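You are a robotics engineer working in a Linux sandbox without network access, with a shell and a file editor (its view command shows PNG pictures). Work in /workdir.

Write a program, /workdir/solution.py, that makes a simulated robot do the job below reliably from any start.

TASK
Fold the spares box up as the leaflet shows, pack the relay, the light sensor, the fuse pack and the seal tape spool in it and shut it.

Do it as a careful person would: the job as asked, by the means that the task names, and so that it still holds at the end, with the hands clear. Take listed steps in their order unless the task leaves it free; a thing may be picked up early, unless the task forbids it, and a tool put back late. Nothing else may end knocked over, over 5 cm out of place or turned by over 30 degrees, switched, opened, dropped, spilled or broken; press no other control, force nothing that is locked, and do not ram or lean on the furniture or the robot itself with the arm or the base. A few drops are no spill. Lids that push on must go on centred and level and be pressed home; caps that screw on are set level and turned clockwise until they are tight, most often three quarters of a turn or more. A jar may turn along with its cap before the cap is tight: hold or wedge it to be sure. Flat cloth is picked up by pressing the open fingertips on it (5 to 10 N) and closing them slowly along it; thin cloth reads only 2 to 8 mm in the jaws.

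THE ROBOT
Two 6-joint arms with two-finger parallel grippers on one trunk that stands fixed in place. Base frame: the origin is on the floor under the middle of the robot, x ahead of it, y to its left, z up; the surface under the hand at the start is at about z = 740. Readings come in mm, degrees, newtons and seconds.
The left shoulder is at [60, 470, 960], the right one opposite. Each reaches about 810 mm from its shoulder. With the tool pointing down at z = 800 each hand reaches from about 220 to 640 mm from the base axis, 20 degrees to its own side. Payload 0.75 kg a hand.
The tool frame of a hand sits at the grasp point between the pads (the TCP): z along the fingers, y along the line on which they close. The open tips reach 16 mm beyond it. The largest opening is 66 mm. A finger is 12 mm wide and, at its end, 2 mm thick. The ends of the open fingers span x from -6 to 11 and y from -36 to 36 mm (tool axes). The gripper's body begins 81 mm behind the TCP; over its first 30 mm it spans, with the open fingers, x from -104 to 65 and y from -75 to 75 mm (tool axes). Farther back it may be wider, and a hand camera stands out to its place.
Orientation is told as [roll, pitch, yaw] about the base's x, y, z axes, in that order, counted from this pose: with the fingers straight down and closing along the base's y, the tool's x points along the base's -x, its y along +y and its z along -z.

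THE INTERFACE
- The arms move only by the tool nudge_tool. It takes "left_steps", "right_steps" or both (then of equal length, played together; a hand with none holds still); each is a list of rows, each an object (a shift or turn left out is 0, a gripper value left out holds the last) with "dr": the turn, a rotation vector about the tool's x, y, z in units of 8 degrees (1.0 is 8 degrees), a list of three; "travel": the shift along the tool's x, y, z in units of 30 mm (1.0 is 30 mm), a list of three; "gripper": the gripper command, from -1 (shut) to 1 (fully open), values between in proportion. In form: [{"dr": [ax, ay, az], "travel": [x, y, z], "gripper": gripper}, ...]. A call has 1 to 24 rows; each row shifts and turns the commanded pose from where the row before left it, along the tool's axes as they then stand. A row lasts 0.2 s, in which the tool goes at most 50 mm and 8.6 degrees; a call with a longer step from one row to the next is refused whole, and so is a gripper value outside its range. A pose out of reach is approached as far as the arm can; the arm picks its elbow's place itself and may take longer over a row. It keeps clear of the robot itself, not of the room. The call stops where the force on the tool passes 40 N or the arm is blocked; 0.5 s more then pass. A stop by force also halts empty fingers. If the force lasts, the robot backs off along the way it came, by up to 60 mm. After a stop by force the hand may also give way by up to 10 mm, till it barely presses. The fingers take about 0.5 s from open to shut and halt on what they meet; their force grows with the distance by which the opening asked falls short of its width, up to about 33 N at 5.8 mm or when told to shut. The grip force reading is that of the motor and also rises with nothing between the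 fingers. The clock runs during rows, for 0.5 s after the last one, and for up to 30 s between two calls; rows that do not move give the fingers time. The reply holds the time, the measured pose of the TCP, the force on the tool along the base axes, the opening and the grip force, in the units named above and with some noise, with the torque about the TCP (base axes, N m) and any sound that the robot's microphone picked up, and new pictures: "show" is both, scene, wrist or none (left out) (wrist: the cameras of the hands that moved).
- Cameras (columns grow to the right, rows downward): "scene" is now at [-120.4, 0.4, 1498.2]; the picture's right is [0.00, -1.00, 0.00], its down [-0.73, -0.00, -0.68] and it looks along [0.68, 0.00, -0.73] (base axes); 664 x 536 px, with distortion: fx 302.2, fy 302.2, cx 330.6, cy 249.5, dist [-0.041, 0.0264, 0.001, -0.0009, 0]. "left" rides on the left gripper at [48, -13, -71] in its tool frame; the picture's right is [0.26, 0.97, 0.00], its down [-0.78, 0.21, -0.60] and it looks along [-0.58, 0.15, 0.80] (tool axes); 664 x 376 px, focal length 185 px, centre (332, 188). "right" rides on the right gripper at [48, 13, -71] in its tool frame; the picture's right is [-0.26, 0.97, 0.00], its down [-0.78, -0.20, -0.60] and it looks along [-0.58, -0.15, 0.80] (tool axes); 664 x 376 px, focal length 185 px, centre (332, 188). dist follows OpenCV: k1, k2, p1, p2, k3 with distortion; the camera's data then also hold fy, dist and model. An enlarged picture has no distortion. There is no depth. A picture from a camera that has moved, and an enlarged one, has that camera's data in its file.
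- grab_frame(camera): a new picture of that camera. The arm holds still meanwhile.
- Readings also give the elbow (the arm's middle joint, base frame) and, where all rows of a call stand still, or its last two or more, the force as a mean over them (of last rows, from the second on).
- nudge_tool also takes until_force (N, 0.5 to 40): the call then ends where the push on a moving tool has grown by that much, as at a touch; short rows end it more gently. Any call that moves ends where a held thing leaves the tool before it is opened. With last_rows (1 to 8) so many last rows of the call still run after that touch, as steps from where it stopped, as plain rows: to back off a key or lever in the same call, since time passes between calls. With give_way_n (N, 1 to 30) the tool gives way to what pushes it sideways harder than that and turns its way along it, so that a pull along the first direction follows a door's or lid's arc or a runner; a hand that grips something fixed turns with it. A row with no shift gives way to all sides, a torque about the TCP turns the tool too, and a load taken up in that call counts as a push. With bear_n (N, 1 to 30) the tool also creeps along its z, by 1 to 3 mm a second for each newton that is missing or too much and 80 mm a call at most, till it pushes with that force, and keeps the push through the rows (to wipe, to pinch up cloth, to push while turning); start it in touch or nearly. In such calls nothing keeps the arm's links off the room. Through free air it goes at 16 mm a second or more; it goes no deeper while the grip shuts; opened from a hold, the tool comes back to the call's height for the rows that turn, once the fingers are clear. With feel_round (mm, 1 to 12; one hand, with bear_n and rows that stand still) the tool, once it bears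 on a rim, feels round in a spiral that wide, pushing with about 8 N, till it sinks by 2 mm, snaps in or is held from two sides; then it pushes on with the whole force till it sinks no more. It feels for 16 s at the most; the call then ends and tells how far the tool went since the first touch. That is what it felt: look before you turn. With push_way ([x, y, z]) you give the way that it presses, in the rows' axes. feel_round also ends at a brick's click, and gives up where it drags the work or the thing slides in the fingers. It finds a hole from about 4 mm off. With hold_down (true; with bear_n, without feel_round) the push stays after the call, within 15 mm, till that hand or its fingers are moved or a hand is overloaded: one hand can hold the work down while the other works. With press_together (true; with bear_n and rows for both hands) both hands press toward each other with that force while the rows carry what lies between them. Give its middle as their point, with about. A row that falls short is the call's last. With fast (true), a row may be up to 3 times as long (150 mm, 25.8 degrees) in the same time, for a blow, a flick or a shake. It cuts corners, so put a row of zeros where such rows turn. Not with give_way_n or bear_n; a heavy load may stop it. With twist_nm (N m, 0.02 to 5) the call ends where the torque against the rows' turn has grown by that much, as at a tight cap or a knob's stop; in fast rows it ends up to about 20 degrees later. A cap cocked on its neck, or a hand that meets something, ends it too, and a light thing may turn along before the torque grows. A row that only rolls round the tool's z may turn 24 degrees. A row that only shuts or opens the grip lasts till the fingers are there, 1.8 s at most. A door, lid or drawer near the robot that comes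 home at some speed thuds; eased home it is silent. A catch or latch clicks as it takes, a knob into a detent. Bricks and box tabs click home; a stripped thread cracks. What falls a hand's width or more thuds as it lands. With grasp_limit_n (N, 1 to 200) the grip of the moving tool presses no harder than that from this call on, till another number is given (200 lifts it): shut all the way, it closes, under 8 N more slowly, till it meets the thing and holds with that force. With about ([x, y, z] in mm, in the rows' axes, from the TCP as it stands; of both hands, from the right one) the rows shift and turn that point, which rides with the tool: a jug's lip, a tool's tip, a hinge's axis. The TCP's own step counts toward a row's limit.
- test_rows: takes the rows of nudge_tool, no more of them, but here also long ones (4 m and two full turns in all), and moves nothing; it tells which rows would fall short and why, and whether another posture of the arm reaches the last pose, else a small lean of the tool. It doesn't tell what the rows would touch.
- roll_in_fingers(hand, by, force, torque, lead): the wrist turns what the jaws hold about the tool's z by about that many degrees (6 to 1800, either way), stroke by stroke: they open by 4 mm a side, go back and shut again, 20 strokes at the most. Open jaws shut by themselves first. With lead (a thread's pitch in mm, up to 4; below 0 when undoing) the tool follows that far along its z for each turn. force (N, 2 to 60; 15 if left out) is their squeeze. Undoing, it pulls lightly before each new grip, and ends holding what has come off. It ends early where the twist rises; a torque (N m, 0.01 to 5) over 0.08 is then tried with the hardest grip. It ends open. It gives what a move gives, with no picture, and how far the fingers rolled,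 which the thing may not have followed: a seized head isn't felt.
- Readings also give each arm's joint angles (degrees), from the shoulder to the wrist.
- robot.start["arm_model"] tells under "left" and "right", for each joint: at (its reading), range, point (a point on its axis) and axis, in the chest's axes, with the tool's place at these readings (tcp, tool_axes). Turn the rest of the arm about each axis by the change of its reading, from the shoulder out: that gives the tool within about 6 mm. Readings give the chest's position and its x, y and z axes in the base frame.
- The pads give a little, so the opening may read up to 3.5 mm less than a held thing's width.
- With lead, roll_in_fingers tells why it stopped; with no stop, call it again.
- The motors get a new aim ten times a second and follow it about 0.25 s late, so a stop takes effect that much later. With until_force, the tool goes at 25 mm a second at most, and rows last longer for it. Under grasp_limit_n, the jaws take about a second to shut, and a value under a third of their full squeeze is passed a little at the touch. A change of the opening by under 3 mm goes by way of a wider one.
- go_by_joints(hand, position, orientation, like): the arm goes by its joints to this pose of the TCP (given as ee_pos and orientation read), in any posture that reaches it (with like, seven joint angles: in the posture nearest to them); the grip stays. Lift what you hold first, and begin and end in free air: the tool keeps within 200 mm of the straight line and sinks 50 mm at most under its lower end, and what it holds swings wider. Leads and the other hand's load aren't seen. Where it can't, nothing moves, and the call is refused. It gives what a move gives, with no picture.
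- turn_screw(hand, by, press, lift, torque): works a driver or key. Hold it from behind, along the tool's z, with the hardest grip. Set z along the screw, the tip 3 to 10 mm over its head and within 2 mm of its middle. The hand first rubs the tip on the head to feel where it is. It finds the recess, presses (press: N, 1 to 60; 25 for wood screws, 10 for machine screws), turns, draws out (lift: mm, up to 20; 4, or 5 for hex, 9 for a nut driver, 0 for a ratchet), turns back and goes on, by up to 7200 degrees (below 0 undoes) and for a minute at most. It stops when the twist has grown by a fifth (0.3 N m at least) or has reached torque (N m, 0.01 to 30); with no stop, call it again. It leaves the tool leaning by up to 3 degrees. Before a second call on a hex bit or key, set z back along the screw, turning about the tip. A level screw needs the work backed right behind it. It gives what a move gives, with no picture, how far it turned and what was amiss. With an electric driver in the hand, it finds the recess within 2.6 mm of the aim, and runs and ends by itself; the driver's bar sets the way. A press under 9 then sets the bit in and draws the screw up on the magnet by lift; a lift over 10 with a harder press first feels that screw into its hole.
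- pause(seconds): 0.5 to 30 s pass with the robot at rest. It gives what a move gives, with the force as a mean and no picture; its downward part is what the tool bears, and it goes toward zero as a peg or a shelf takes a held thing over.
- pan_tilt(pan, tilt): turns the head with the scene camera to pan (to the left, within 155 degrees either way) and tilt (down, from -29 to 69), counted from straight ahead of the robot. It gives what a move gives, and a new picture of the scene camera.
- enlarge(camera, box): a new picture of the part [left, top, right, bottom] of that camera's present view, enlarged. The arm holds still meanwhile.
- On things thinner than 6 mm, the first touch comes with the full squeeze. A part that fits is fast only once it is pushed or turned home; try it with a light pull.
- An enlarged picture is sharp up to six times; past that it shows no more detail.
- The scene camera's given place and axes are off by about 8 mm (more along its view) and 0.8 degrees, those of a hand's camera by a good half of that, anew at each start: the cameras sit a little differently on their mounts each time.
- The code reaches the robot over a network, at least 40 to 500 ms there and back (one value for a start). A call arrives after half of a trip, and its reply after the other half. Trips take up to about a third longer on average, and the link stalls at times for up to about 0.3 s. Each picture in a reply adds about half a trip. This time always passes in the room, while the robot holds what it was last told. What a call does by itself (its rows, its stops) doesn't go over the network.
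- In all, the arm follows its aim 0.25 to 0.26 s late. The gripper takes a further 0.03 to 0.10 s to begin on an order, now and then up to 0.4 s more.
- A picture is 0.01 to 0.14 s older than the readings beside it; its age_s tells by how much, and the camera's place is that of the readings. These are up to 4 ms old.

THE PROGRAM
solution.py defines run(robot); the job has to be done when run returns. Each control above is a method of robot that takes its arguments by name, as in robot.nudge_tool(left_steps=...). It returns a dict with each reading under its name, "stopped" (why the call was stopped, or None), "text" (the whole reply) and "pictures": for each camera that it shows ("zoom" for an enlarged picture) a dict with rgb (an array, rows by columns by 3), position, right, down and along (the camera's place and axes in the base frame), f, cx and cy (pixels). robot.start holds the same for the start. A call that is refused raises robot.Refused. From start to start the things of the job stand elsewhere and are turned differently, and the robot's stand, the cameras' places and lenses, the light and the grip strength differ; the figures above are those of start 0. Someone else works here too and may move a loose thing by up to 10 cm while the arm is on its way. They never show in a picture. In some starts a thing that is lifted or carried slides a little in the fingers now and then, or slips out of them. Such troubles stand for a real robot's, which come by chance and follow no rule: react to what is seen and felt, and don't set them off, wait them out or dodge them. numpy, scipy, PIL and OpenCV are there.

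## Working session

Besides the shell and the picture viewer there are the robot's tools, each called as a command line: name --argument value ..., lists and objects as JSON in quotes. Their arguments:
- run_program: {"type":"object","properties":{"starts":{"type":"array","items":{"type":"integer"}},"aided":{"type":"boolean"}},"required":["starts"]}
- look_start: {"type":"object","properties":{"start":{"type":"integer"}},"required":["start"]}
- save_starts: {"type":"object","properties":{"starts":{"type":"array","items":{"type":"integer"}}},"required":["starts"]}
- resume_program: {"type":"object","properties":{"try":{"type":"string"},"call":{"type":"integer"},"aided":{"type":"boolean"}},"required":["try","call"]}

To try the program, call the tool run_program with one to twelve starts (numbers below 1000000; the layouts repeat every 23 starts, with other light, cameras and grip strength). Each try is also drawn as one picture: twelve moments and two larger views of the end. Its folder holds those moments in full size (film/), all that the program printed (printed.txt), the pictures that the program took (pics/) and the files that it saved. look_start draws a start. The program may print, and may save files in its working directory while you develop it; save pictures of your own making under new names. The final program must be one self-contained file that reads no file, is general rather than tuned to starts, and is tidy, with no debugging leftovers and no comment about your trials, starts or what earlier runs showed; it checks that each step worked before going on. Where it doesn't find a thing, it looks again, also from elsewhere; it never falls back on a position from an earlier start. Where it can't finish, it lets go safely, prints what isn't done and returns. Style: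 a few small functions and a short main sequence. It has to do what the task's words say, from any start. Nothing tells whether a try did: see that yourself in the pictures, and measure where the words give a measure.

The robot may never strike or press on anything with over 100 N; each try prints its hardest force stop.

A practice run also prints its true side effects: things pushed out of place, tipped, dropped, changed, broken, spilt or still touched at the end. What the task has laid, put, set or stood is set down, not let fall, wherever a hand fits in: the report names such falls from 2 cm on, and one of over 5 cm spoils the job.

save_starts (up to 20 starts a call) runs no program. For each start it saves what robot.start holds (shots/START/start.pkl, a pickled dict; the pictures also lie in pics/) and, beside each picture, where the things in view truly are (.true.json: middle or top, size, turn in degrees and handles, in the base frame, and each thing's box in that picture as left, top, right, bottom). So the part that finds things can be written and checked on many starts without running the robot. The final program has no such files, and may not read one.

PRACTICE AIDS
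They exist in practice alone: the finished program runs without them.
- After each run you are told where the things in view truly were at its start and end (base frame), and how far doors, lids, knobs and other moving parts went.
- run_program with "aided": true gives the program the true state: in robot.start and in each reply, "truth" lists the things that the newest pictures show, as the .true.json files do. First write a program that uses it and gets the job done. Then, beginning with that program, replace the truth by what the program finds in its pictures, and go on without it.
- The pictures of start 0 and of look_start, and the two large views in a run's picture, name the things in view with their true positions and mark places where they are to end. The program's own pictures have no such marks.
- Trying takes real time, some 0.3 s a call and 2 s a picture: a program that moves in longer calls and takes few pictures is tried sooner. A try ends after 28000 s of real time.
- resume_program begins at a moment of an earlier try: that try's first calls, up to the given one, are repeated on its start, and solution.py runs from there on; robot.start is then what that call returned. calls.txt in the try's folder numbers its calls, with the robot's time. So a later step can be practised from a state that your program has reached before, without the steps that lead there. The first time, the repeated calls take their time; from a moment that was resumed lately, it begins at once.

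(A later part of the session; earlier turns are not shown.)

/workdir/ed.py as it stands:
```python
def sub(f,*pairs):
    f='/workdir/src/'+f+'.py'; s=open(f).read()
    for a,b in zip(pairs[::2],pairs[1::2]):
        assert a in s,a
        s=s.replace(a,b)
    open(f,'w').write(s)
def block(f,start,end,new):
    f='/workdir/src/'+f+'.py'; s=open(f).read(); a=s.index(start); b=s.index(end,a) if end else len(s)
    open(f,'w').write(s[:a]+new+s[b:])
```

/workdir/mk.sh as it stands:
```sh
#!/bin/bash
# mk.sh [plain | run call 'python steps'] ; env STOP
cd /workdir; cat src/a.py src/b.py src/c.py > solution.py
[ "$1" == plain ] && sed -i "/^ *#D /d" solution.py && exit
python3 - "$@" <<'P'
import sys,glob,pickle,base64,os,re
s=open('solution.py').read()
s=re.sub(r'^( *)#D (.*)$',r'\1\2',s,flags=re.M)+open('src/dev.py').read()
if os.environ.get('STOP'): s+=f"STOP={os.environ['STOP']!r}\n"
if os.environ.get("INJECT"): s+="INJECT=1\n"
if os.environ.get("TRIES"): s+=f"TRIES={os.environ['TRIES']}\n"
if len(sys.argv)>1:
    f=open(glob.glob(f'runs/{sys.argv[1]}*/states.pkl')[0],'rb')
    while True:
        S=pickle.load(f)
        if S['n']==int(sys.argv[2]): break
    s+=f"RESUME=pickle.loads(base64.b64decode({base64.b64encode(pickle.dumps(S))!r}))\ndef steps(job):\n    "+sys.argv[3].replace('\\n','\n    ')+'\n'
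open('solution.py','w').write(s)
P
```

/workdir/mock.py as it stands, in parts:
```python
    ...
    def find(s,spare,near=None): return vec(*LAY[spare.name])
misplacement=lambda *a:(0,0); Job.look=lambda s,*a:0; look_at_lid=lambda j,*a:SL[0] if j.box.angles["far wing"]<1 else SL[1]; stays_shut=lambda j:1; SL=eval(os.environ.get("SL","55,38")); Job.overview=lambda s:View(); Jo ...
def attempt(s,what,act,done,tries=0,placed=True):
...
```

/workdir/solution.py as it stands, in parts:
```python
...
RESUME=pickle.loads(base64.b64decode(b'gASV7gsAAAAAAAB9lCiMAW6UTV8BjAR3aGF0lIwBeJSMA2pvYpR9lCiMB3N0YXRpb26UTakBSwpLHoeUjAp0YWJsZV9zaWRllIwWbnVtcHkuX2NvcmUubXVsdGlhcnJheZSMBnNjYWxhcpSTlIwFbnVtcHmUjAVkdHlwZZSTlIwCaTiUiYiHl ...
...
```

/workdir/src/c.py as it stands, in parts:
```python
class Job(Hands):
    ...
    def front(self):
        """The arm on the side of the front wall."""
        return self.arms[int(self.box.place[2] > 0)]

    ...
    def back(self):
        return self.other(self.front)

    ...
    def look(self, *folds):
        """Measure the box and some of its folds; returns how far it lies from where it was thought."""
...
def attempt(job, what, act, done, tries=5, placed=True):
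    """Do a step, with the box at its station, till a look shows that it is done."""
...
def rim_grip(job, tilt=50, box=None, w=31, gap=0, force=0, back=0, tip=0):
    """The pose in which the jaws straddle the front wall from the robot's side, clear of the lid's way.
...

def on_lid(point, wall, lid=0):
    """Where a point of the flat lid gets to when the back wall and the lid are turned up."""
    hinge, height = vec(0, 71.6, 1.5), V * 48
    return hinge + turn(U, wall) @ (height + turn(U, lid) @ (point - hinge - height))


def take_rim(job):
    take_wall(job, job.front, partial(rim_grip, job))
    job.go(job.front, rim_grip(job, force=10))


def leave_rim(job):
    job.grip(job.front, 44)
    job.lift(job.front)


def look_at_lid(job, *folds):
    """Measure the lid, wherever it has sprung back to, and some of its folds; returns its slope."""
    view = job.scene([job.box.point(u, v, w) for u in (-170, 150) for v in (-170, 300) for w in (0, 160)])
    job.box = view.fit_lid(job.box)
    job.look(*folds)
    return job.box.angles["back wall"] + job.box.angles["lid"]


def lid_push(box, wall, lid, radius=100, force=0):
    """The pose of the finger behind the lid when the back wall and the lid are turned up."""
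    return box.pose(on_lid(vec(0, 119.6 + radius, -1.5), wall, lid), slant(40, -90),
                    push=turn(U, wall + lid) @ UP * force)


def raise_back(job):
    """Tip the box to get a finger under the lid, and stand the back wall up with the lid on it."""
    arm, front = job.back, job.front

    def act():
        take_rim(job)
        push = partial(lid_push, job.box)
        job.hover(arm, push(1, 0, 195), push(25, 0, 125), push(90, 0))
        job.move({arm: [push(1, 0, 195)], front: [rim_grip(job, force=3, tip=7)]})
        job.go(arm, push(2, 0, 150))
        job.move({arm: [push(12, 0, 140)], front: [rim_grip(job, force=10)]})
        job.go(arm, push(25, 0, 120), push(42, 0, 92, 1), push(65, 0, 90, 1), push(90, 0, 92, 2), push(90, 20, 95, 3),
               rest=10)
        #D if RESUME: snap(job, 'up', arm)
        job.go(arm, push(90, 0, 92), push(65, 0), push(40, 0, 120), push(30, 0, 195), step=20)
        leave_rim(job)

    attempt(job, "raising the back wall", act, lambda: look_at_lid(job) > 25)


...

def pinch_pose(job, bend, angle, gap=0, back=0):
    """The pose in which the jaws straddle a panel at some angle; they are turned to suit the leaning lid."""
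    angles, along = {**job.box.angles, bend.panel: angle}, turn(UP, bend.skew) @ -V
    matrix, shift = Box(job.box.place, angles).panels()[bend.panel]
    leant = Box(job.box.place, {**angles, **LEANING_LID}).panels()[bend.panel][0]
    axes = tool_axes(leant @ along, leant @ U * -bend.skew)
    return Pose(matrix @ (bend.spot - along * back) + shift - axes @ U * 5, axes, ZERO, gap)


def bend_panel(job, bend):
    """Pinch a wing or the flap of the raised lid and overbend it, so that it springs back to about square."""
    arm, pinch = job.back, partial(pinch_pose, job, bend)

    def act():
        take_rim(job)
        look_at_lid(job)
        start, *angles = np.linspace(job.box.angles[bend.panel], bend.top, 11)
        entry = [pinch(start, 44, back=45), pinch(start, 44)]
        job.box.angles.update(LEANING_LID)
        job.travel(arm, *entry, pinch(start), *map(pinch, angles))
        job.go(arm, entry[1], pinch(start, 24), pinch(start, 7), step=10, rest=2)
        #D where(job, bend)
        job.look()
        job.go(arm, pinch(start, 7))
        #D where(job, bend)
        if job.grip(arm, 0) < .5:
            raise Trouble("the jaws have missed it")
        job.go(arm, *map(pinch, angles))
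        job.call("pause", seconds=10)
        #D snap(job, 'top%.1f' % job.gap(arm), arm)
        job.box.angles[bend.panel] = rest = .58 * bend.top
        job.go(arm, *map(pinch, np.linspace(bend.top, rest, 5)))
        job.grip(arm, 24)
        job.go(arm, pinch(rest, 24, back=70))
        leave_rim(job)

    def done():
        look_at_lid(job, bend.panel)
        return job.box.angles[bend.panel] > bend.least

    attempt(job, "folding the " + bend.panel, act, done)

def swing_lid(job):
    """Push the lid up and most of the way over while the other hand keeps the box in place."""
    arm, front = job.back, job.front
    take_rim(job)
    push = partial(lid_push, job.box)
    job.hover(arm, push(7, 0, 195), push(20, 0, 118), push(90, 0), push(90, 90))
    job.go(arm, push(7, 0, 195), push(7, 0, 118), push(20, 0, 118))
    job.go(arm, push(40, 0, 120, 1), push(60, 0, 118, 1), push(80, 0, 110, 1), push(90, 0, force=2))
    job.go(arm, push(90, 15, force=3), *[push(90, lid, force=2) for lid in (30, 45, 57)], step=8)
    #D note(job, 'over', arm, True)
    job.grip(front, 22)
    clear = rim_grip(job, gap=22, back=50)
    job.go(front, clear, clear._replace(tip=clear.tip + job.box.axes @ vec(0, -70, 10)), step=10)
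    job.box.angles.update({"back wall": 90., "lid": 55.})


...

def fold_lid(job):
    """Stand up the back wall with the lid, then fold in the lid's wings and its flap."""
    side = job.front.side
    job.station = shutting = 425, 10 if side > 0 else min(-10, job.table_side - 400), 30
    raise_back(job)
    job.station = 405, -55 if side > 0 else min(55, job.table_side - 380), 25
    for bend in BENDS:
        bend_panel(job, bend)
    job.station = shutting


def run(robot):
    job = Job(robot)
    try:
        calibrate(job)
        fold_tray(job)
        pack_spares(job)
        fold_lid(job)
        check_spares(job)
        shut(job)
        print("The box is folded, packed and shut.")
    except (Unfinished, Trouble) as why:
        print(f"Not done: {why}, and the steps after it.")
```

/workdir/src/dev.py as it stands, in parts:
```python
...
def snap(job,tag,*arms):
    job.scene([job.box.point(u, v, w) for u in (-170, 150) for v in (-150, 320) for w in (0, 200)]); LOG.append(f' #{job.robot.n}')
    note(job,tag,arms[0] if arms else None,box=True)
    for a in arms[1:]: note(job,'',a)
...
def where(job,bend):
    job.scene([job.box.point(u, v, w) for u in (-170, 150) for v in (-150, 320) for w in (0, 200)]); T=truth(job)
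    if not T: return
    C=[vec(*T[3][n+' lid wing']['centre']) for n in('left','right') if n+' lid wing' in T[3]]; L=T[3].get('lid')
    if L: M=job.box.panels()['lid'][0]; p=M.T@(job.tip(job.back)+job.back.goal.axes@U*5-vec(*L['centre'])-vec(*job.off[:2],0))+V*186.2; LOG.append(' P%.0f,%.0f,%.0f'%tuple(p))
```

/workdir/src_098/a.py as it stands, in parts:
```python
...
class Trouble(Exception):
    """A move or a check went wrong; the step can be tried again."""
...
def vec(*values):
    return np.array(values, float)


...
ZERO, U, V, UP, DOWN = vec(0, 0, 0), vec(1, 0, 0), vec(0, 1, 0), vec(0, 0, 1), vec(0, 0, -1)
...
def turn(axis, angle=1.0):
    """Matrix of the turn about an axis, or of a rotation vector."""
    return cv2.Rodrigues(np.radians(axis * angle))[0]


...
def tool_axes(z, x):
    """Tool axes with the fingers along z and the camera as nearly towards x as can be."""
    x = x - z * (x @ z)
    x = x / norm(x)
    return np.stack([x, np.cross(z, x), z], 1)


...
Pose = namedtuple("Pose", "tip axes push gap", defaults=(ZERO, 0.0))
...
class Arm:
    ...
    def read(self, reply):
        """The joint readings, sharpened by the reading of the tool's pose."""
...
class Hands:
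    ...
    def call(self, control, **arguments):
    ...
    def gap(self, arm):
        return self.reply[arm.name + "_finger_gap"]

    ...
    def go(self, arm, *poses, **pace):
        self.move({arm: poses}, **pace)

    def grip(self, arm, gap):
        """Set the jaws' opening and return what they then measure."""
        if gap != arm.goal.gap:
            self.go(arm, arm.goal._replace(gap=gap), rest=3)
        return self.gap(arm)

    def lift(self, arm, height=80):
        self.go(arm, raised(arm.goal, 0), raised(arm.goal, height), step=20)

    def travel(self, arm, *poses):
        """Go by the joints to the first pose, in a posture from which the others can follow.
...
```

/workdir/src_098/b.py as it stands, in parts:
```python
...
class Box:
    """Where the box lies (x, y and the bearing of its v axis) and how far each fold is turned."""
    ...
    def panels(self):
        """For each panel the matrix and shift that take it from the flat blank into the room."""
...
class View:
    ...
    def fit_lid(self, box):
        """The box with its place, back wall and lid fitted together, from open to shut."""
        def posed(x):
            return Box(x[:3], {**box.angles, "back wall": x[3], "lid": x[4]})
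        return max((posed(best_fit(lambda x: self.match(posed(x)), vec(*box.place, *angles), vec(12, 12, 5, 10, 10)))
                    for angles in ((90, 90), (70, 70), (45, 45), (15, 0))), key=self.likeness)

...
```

```bash
cd /workdir && python3 - <<'P'
from ed import *
block('c','def raise_back(job):','def swing_lid','')
s=open('src/c.py').read()
a=s.index('def on_lid('); b=s.index('def take_rim'); onlid=s[a:b]; s=s[:a]+s[b:]
a=s.index('def leave_rim'); b=s.index('def look_at_lid'); s=s[:a]+s[b:]
new='''def pinch_pose(job, bend, angle, gap=0, back=0):
    """The pose in which the jaws straddle a panel at some angle; they are turned to suit the leaning lid."""
    def held(angles):
        return Box(job.box.place, {**job.box.angles, **angles, bend.panel: angle}).panels()[bend.held]

    (matrix, shift), (leant, _), along = held({}), held(LEANING_LID), turn(UP, bend.skew) @ -V
    axes = tool_axes(leant @ along, leant @ U * -bend.skew)
    return Pose(matrix @ (vec(*bend.spot, 1.5) - along * back) + shift - axes @ U * 5, axes, ZERO, gap)


def pinch_panel(job, bend):
    """Shut the jaws on a panel of the lid; the box is tipped for this if the lid lies too low."""
    arm, pinch = job.back, partial(pinch_pose, job, bend)
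    too_low = max(0, 19 - look_at_lid(job))
    job.box.angles["back wall"] += too_low
    start = job.box.angles[bend.panel]
    outside, astride = pinch(start, 66, bend.clear), pinch(start, 66)
    job.box.angles.update(LEANING_LID)
    job.travel(arm, outside, astride, *map(pinch, np.linspace(start, bend.top, 11)))
    job.go(job.front, rim_grip(job, force=3, tip=.58 * too_low))
    job.go(arm, astride)
    #D if RESUME and too_low: snap(job, 'in')
    job.go(job.front, rim_grip(job, force=10))
    job.go(arm, pinch(start, 30), pinch(start, 7), rest=2)
    #D where(job, bend)
    #D if 'wing' in bend.panel: job.look(); job.go(arm, pinch(start, 7)); where(job, bend)
    if job.grip(arm, 0) < .5:
        raise Trouble("the jaws have missed it")
    return start


def bend_panel(job, bend):
    """Turn a fold of the lid by a pinch, while the other hand keeps the box in place."""
    arm, pinch = job.back, partial(pinch_pose, job, bend)

    def act():
        take_rim(job)
        start = pinch_panel(job, bend)
        job.go(arm, *map(pinch, np.linspace(start, bend.top, 11)))
        job.call("pause", seconds=10)
        #D snap(job, 'top%.1f' % job.gap(arm), arm)
        job.box.angles[bend.panel] = rest = .57 * bend.top
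        job.go(arm, *map(pinch, np.linspace(bend.top, rest, 5)))
        job.grip(arm, 24)
        job.go(arm, pinch(rest, 24, back=80))
        job.grip(job.front, 44)
        job.lift(job.front)

    def done():
        look_at_lid(job, bend.panel)
        return job.box.angles[bend.panel] > bend.least

    attempt(job, "folding the " + bend.panel, act, done)


'''
s=s.replace('def lid_push(',new+onlid+'def lid_push(')
s=s.replace('def take_rim(','''# A fold and the panel that is pinched to turn it; u and v of the pinch on the flat blank, how far the
# fingers are turned from the blank's length, and how far back they are clear of the card; the angle to
# which the fold is turned, and the least that it has to keep when it has sprung back.
Bend = namedtuple("Bend", "panel held spot skew clear top least")
BENDS = (Bend("back wall", "lid", (15, 235), -20, 76, 90, 25),
         Bend("near wing", "near wing", (112, 217), -24, 45, 160, 80),
         Bend("far wing", "far wing", (-112, 217), 24, 45, 160, 80),
         Bend("flap", "flap", (-25, 270), -14, 45, 135, 62))
LEANING_LID = {"back wall": 33., "lid": 0.}   # lets one hand turn the wings and the flap all the way


def take_rim(''')
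open('src/c.py','w').write(s)
block('c','def fold_lid(job):','def run(','''def fold_lid(job):
    """Stand up the back wall with the lid, then fold in the lid's wings and its flap."""
    side = job.front.side
    job.station = 405, -55 if side > 0 else min(55, job.table_side - 390), 25
    for bend in BENDS:
        bend_panel(job, bend)
    job.station = 425, 10 if side > 0 else min(-10, job.table_side - 400), 30


''')
sub('b','((90, 90), (70, 70), (45, 45), (15, 0))), key','((90, 90), (70, 70), (45, 45), (10, 50), (40, 0), (5, 0))), key')
P
sed -i 's/look_at_lid=lambda j,\*a:SL\[0\] if j.box.angles\["far wing"\]<1 else SL\[1\];/look_at_lid=lambda j,*a:j.box.angles.update({"back wall":0 if j.box.angles["back wall"]<1 else SL[int(j.box.angles["near wing"]>1)]}) or j.box.angles["back wall"];/' mock.py
for sl in 52,38 62,46 ; do SL=$sl python3 mock.py "[0,3,18]"; done;  FLIP=1 python3 mock.py "[0,1,2]";  SIDE=400 FLIP=1 python3 mock.py "[0]"
TRIES=1 ./mk.sh 100_start20 351 'global BENDS\nBENDS=[b._replace(top=134,least=60) if "wing" in b.panel else b for b in BENDS]\nfold_lid(job)\nshut(job)'
```

```text
0 424 
3 467 ligh25,0r0
18 421 [9, 6]
hash 5890422.532
0 424 
3 467 ligh25,0r0
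18 421 [9, 6]
hash 5909289.909
0 424 fuse25,0r2
1 468 
2 474 
hash 5822259.174
0 400 fuse25,0r2
hash 1907106.182
```

resume_program --try "100_start20" --call 351 --aided true

```text
start 20: the program ran to its end; ended at 882 s after 174 calls; force stops 0; side effects: none; picture: runs/107_start20/film.png
truly, at the start (base frame, mm): spares box middle [363.0, -19.0, 741.0], turned -146.0 degrees; relay middle [586.0, 224.0, 750.0], turned -136.0 degrees; spares box inside top [364.0, -20.0, 743.0], turned -146.0 degrees; light sensor middle [315.0, 260.0, 749.0], turned -32.0 degrees; fuse pack middle [319.0, -283.0, 749.0], turned -98.0 degrees; seal tape spool middle [363.0, -432.0, 748.0], turned -159.0 degrees; spares box right lid wing middle [385.0, -232.0, 741.0], turned to 0.0 degrees (shut 90.0, open 0.0); spares box right back ear middle [324.0, -159.0, 741.0], turned to 0.0 degrees (shut 90.0, open 0.0); spares box lid middle [466.0, -174.0, 741.0], turned to -0.0 degrees (shut 90.0, open 0.0); spares box back wall middle [416.0, -98.0, 741.0], turned to -0.0 degrees (shut 90.0, open 0.0); spares box right side middle [271.0, -80.0, 741.0], turned to 0.0 degrees (shut 90.0, open 0.0); spares box lid flap middle [514.0, -245.0, 741.0], turned to 0.0 degrees (shut 90.0, open 0.0); spares box wall top middle [295.0, 84.0, 741.0], turned to -0.0 degrees (shut 90.0, open 0.0); spares box front wall middle [310.0, 61.0, 741.0], turned to -0.0 degrees (shut 90.0, open 0.0); spares box inner wall middle [280.0, 107.0, 741.0], turned to 0.0 degrees (shut 90.0, open 0.0); spares box left front ear middle [401.0, 124.0, 741.0], turned to -0.0 degrees (shut 90.0, open 0.0)
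truly, at the end (base frame, mm): spares box middle [405.0, 68.0, 741.0], turned -175.0 degrees; relay middle [406.0, 89.0, 753.0], turned 87.0 degrees; spares box inside top [405.0, 67.0, 743.0], turned -175.0 degrees; light sensor middle [448.0, 79.0, 752.0], turned -89.0 degrees; fuse pack middle [362.0, 78.0, 752.0], turned -90.0 degrees; seal tape spool middle [407.0, 35.0, 751.0], turned -127.0 degrees; spares box lid flap middle [418.0, -79.0, 919.0], turned to 40.0 degrees (shut 90.0, open 0.0); spares box right lid wing middle [328.0, -53.0, 848.0], turned to 73.5 degrees (shut 90.0, open 0.0); spares box lid middle [416.0, -60.0, 838.0], turned to 21.1 degrees (shut 90.0, open 0.0); spares box wall top middle [399.0, 136.0, 790.0], turned to 82.2 degrees (shut 90.0, open 0.0); spares box front wall middle [399.0, 140.0, 766.0], turned to 89.5 degrees (shut 90.0, open 0.0); spares box inner wall middle [400.0, 133.0, 767.0], turned to 96.8 degrees (shut 90.0, open 0.0); spares box left lid wing middle [502.0, -38.0, 848.0], turned to 73.0 degrees (shut 90.0, open 0.0); spares box right side middle [319.0, 61.0, 766.0], turned to 88.7 degrees (shut 90.0, open 0.0); spares box left side middle [492.0, 76.0, 766.0], turned to 88.7 degrees (shut 90.0, open 0.0); spares box right back ear middle [351.0, -3.0, 766.0], turned to 94.8 degrees (shut 90.0, open 0.0)
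truly, parts that move: spares box right lid wing turns from 90 (shut) to 0 (open) degrees: 0 at the start, -0.4 to 133.4 on the way, 73.5 at the end; spares box right back ear turns from 90 (shut) to 0 (open) degrees: 0 at the start, 0 to 108.4 on the way, 94.8 at the end; spares box lid turns from 90 (shut) to 0 (open) degrees: -0 at the start, -3 to 41.7 on the way, 21.1 at the end; spares box back wall turns from 90 (shut) to 0 (open) degrees: -0 at the start, -1.1 to 91.4 on the way, 80.4 at the end; spares box right side turns from 90 (shut) to 0 (open) degrees: 0 at the start, 0 to 89.6 on the way, 88.7 at the end; spares box lid flap turns from 90 (shut) to 0 (open) degrees: 0 at the start, 0 to 135.7 on the way, 40 at the end; spares box wall top turns from 90 (shut) to 0 (open) degrees: -0 at the start, -0 to 93.8 on the way, 82.2 at the end; spares box front wall turns from 90 (shut) to 0 (open) degrees: -0 at the start, -0 to 90.6 on the way, 89.5 at the end
351 folding back wall:
351 sliding box: ERR[-3.2 -0.3 0.7] |held B-3,1,-1 e1,-1,-1 F-2,0,4 fbe:87 nbe:88 |there B-5,0,0 e0,0,-1 F1,-2,-1 iw:88 |open B-5,0,0 e-1,1,0 F1,-2,0 wt:92 |up B-5,0,0 e0,0,0 F0,0,-1 moved5 ERR[-2.9 -0.3 0.6] ERR[-3.9 0.7 1.1] lid5,-5 W0,2,-3 W0,-1,-3 #373 |in B-3,-1,-1 tilt10 P15,237,-3 #380 |top2.0 B-3,0,-1 e-5,2,4 F1,3,3 bw:84 li:7 ERR[-2.3 -1. 1. ] bw:39 fbe:89 li:0 lid41,-1 =41
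389 folding near wing: ERR[-2.3 -1. 1. ] ERR[-3.7 -2.5 0.7] lid43,-4 W-1,-1,-5 W-1,-3,-4 iw:89 P115,215,-0 ERR[-3.6 -0.7 1.3] P115,216,-0 #411 |top2.1 B-5,-1,-1 e-2,1,0 F2,2,2 bw:30 li:3 nw:133 ERR[-2.7 -0.7 0.4] bw:32 li:-0 nw:76 wt:90 lid36,-4 =78
420 folding far wing:
420 sliding box: ERR[-2.7 -0.7 0.4] |held B-3,1,0 e2,1,-1 F0,0,3 iw:91 |there B-5,1,0 e0,1,0 F1,1,6 |open B-5,1,0 e0,-1,-2 F0,2,2 |up B-5,1,0 e0,-1,0 F0,1,-1 ERR[-2.6 -1.1 0.3] moved4 ERR[-3.8 -1.4 0.7] ERR[-3.8 -1.3 0.5] lid38,-5 W-2,0,-5 W-2,-1,-4 P-108,216,-0 ERR[-3.1 -1.3 1.2] P-111,217,-1 #451 |top2.0 B-3,0,-1 e0,1,0 F-1,-2,-2 bw:35 fw:133 li:-3 ERR[-2.7 -0.4 0.4] fw:77 li:-1 wt:88 lid37,-4 =78
460 folding flap: ERR[-3. -0.9 0.6] ERR[-3.4 -1.1 0.9] lid39,-7 W0,1,-4 W0,-2,-3 iw:93 P-23,270,0 #479 |top1.9 B-3,0,-1 e-1,1,-1 F1,2,3 bw:31 fl:136 li:1 ERR[-2.2 -0.7 0.4] bw:33 fl:78 li:-1 lid38,-5 =77
488 shutting lid:
488 sliding box: ERR[-2.2 -0.7 0.4] |held B-3,1,0 e2,0,-3 F0,1,2 |there B-3,2,0 e2,2,0 F0,1,1 wt:86 tilt1 |open B-3,2,0 e2,2,-1 F0,1,0 |up B-3,2,0 e2,-1,0 F0,-1,-1 ERR[-3.4 -0.8 -0.2] ERR[-4.1 -1. 0.1] |over B-11,-5,3 e-12,6,22 F10,18,19 bw:91 fw:74 iw:96 li:42 nbe:98 ns:89 wt:85 tilt3 [moved 54] moved54 nbe:101 nw:74 wt:83 |ready B-7,-19,0 e-12,-3,24 F6,6,16 |in B-16,-10,1 e-10,-13,-4 F6,-18,10 |down B-24,-6,4 e-28,13,38 F10,18,26 |F e-15,-10,2 F2,-15,11 [shutting the lid: the lid does not go down] ERR[-2.2 -0.2 0.3] fl?35/40 fl:40 li:21 nbe:95 lid48,20 =35 [shutting the lid: not yet] [Not done shutting the lid]
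525 calls 880 s
```

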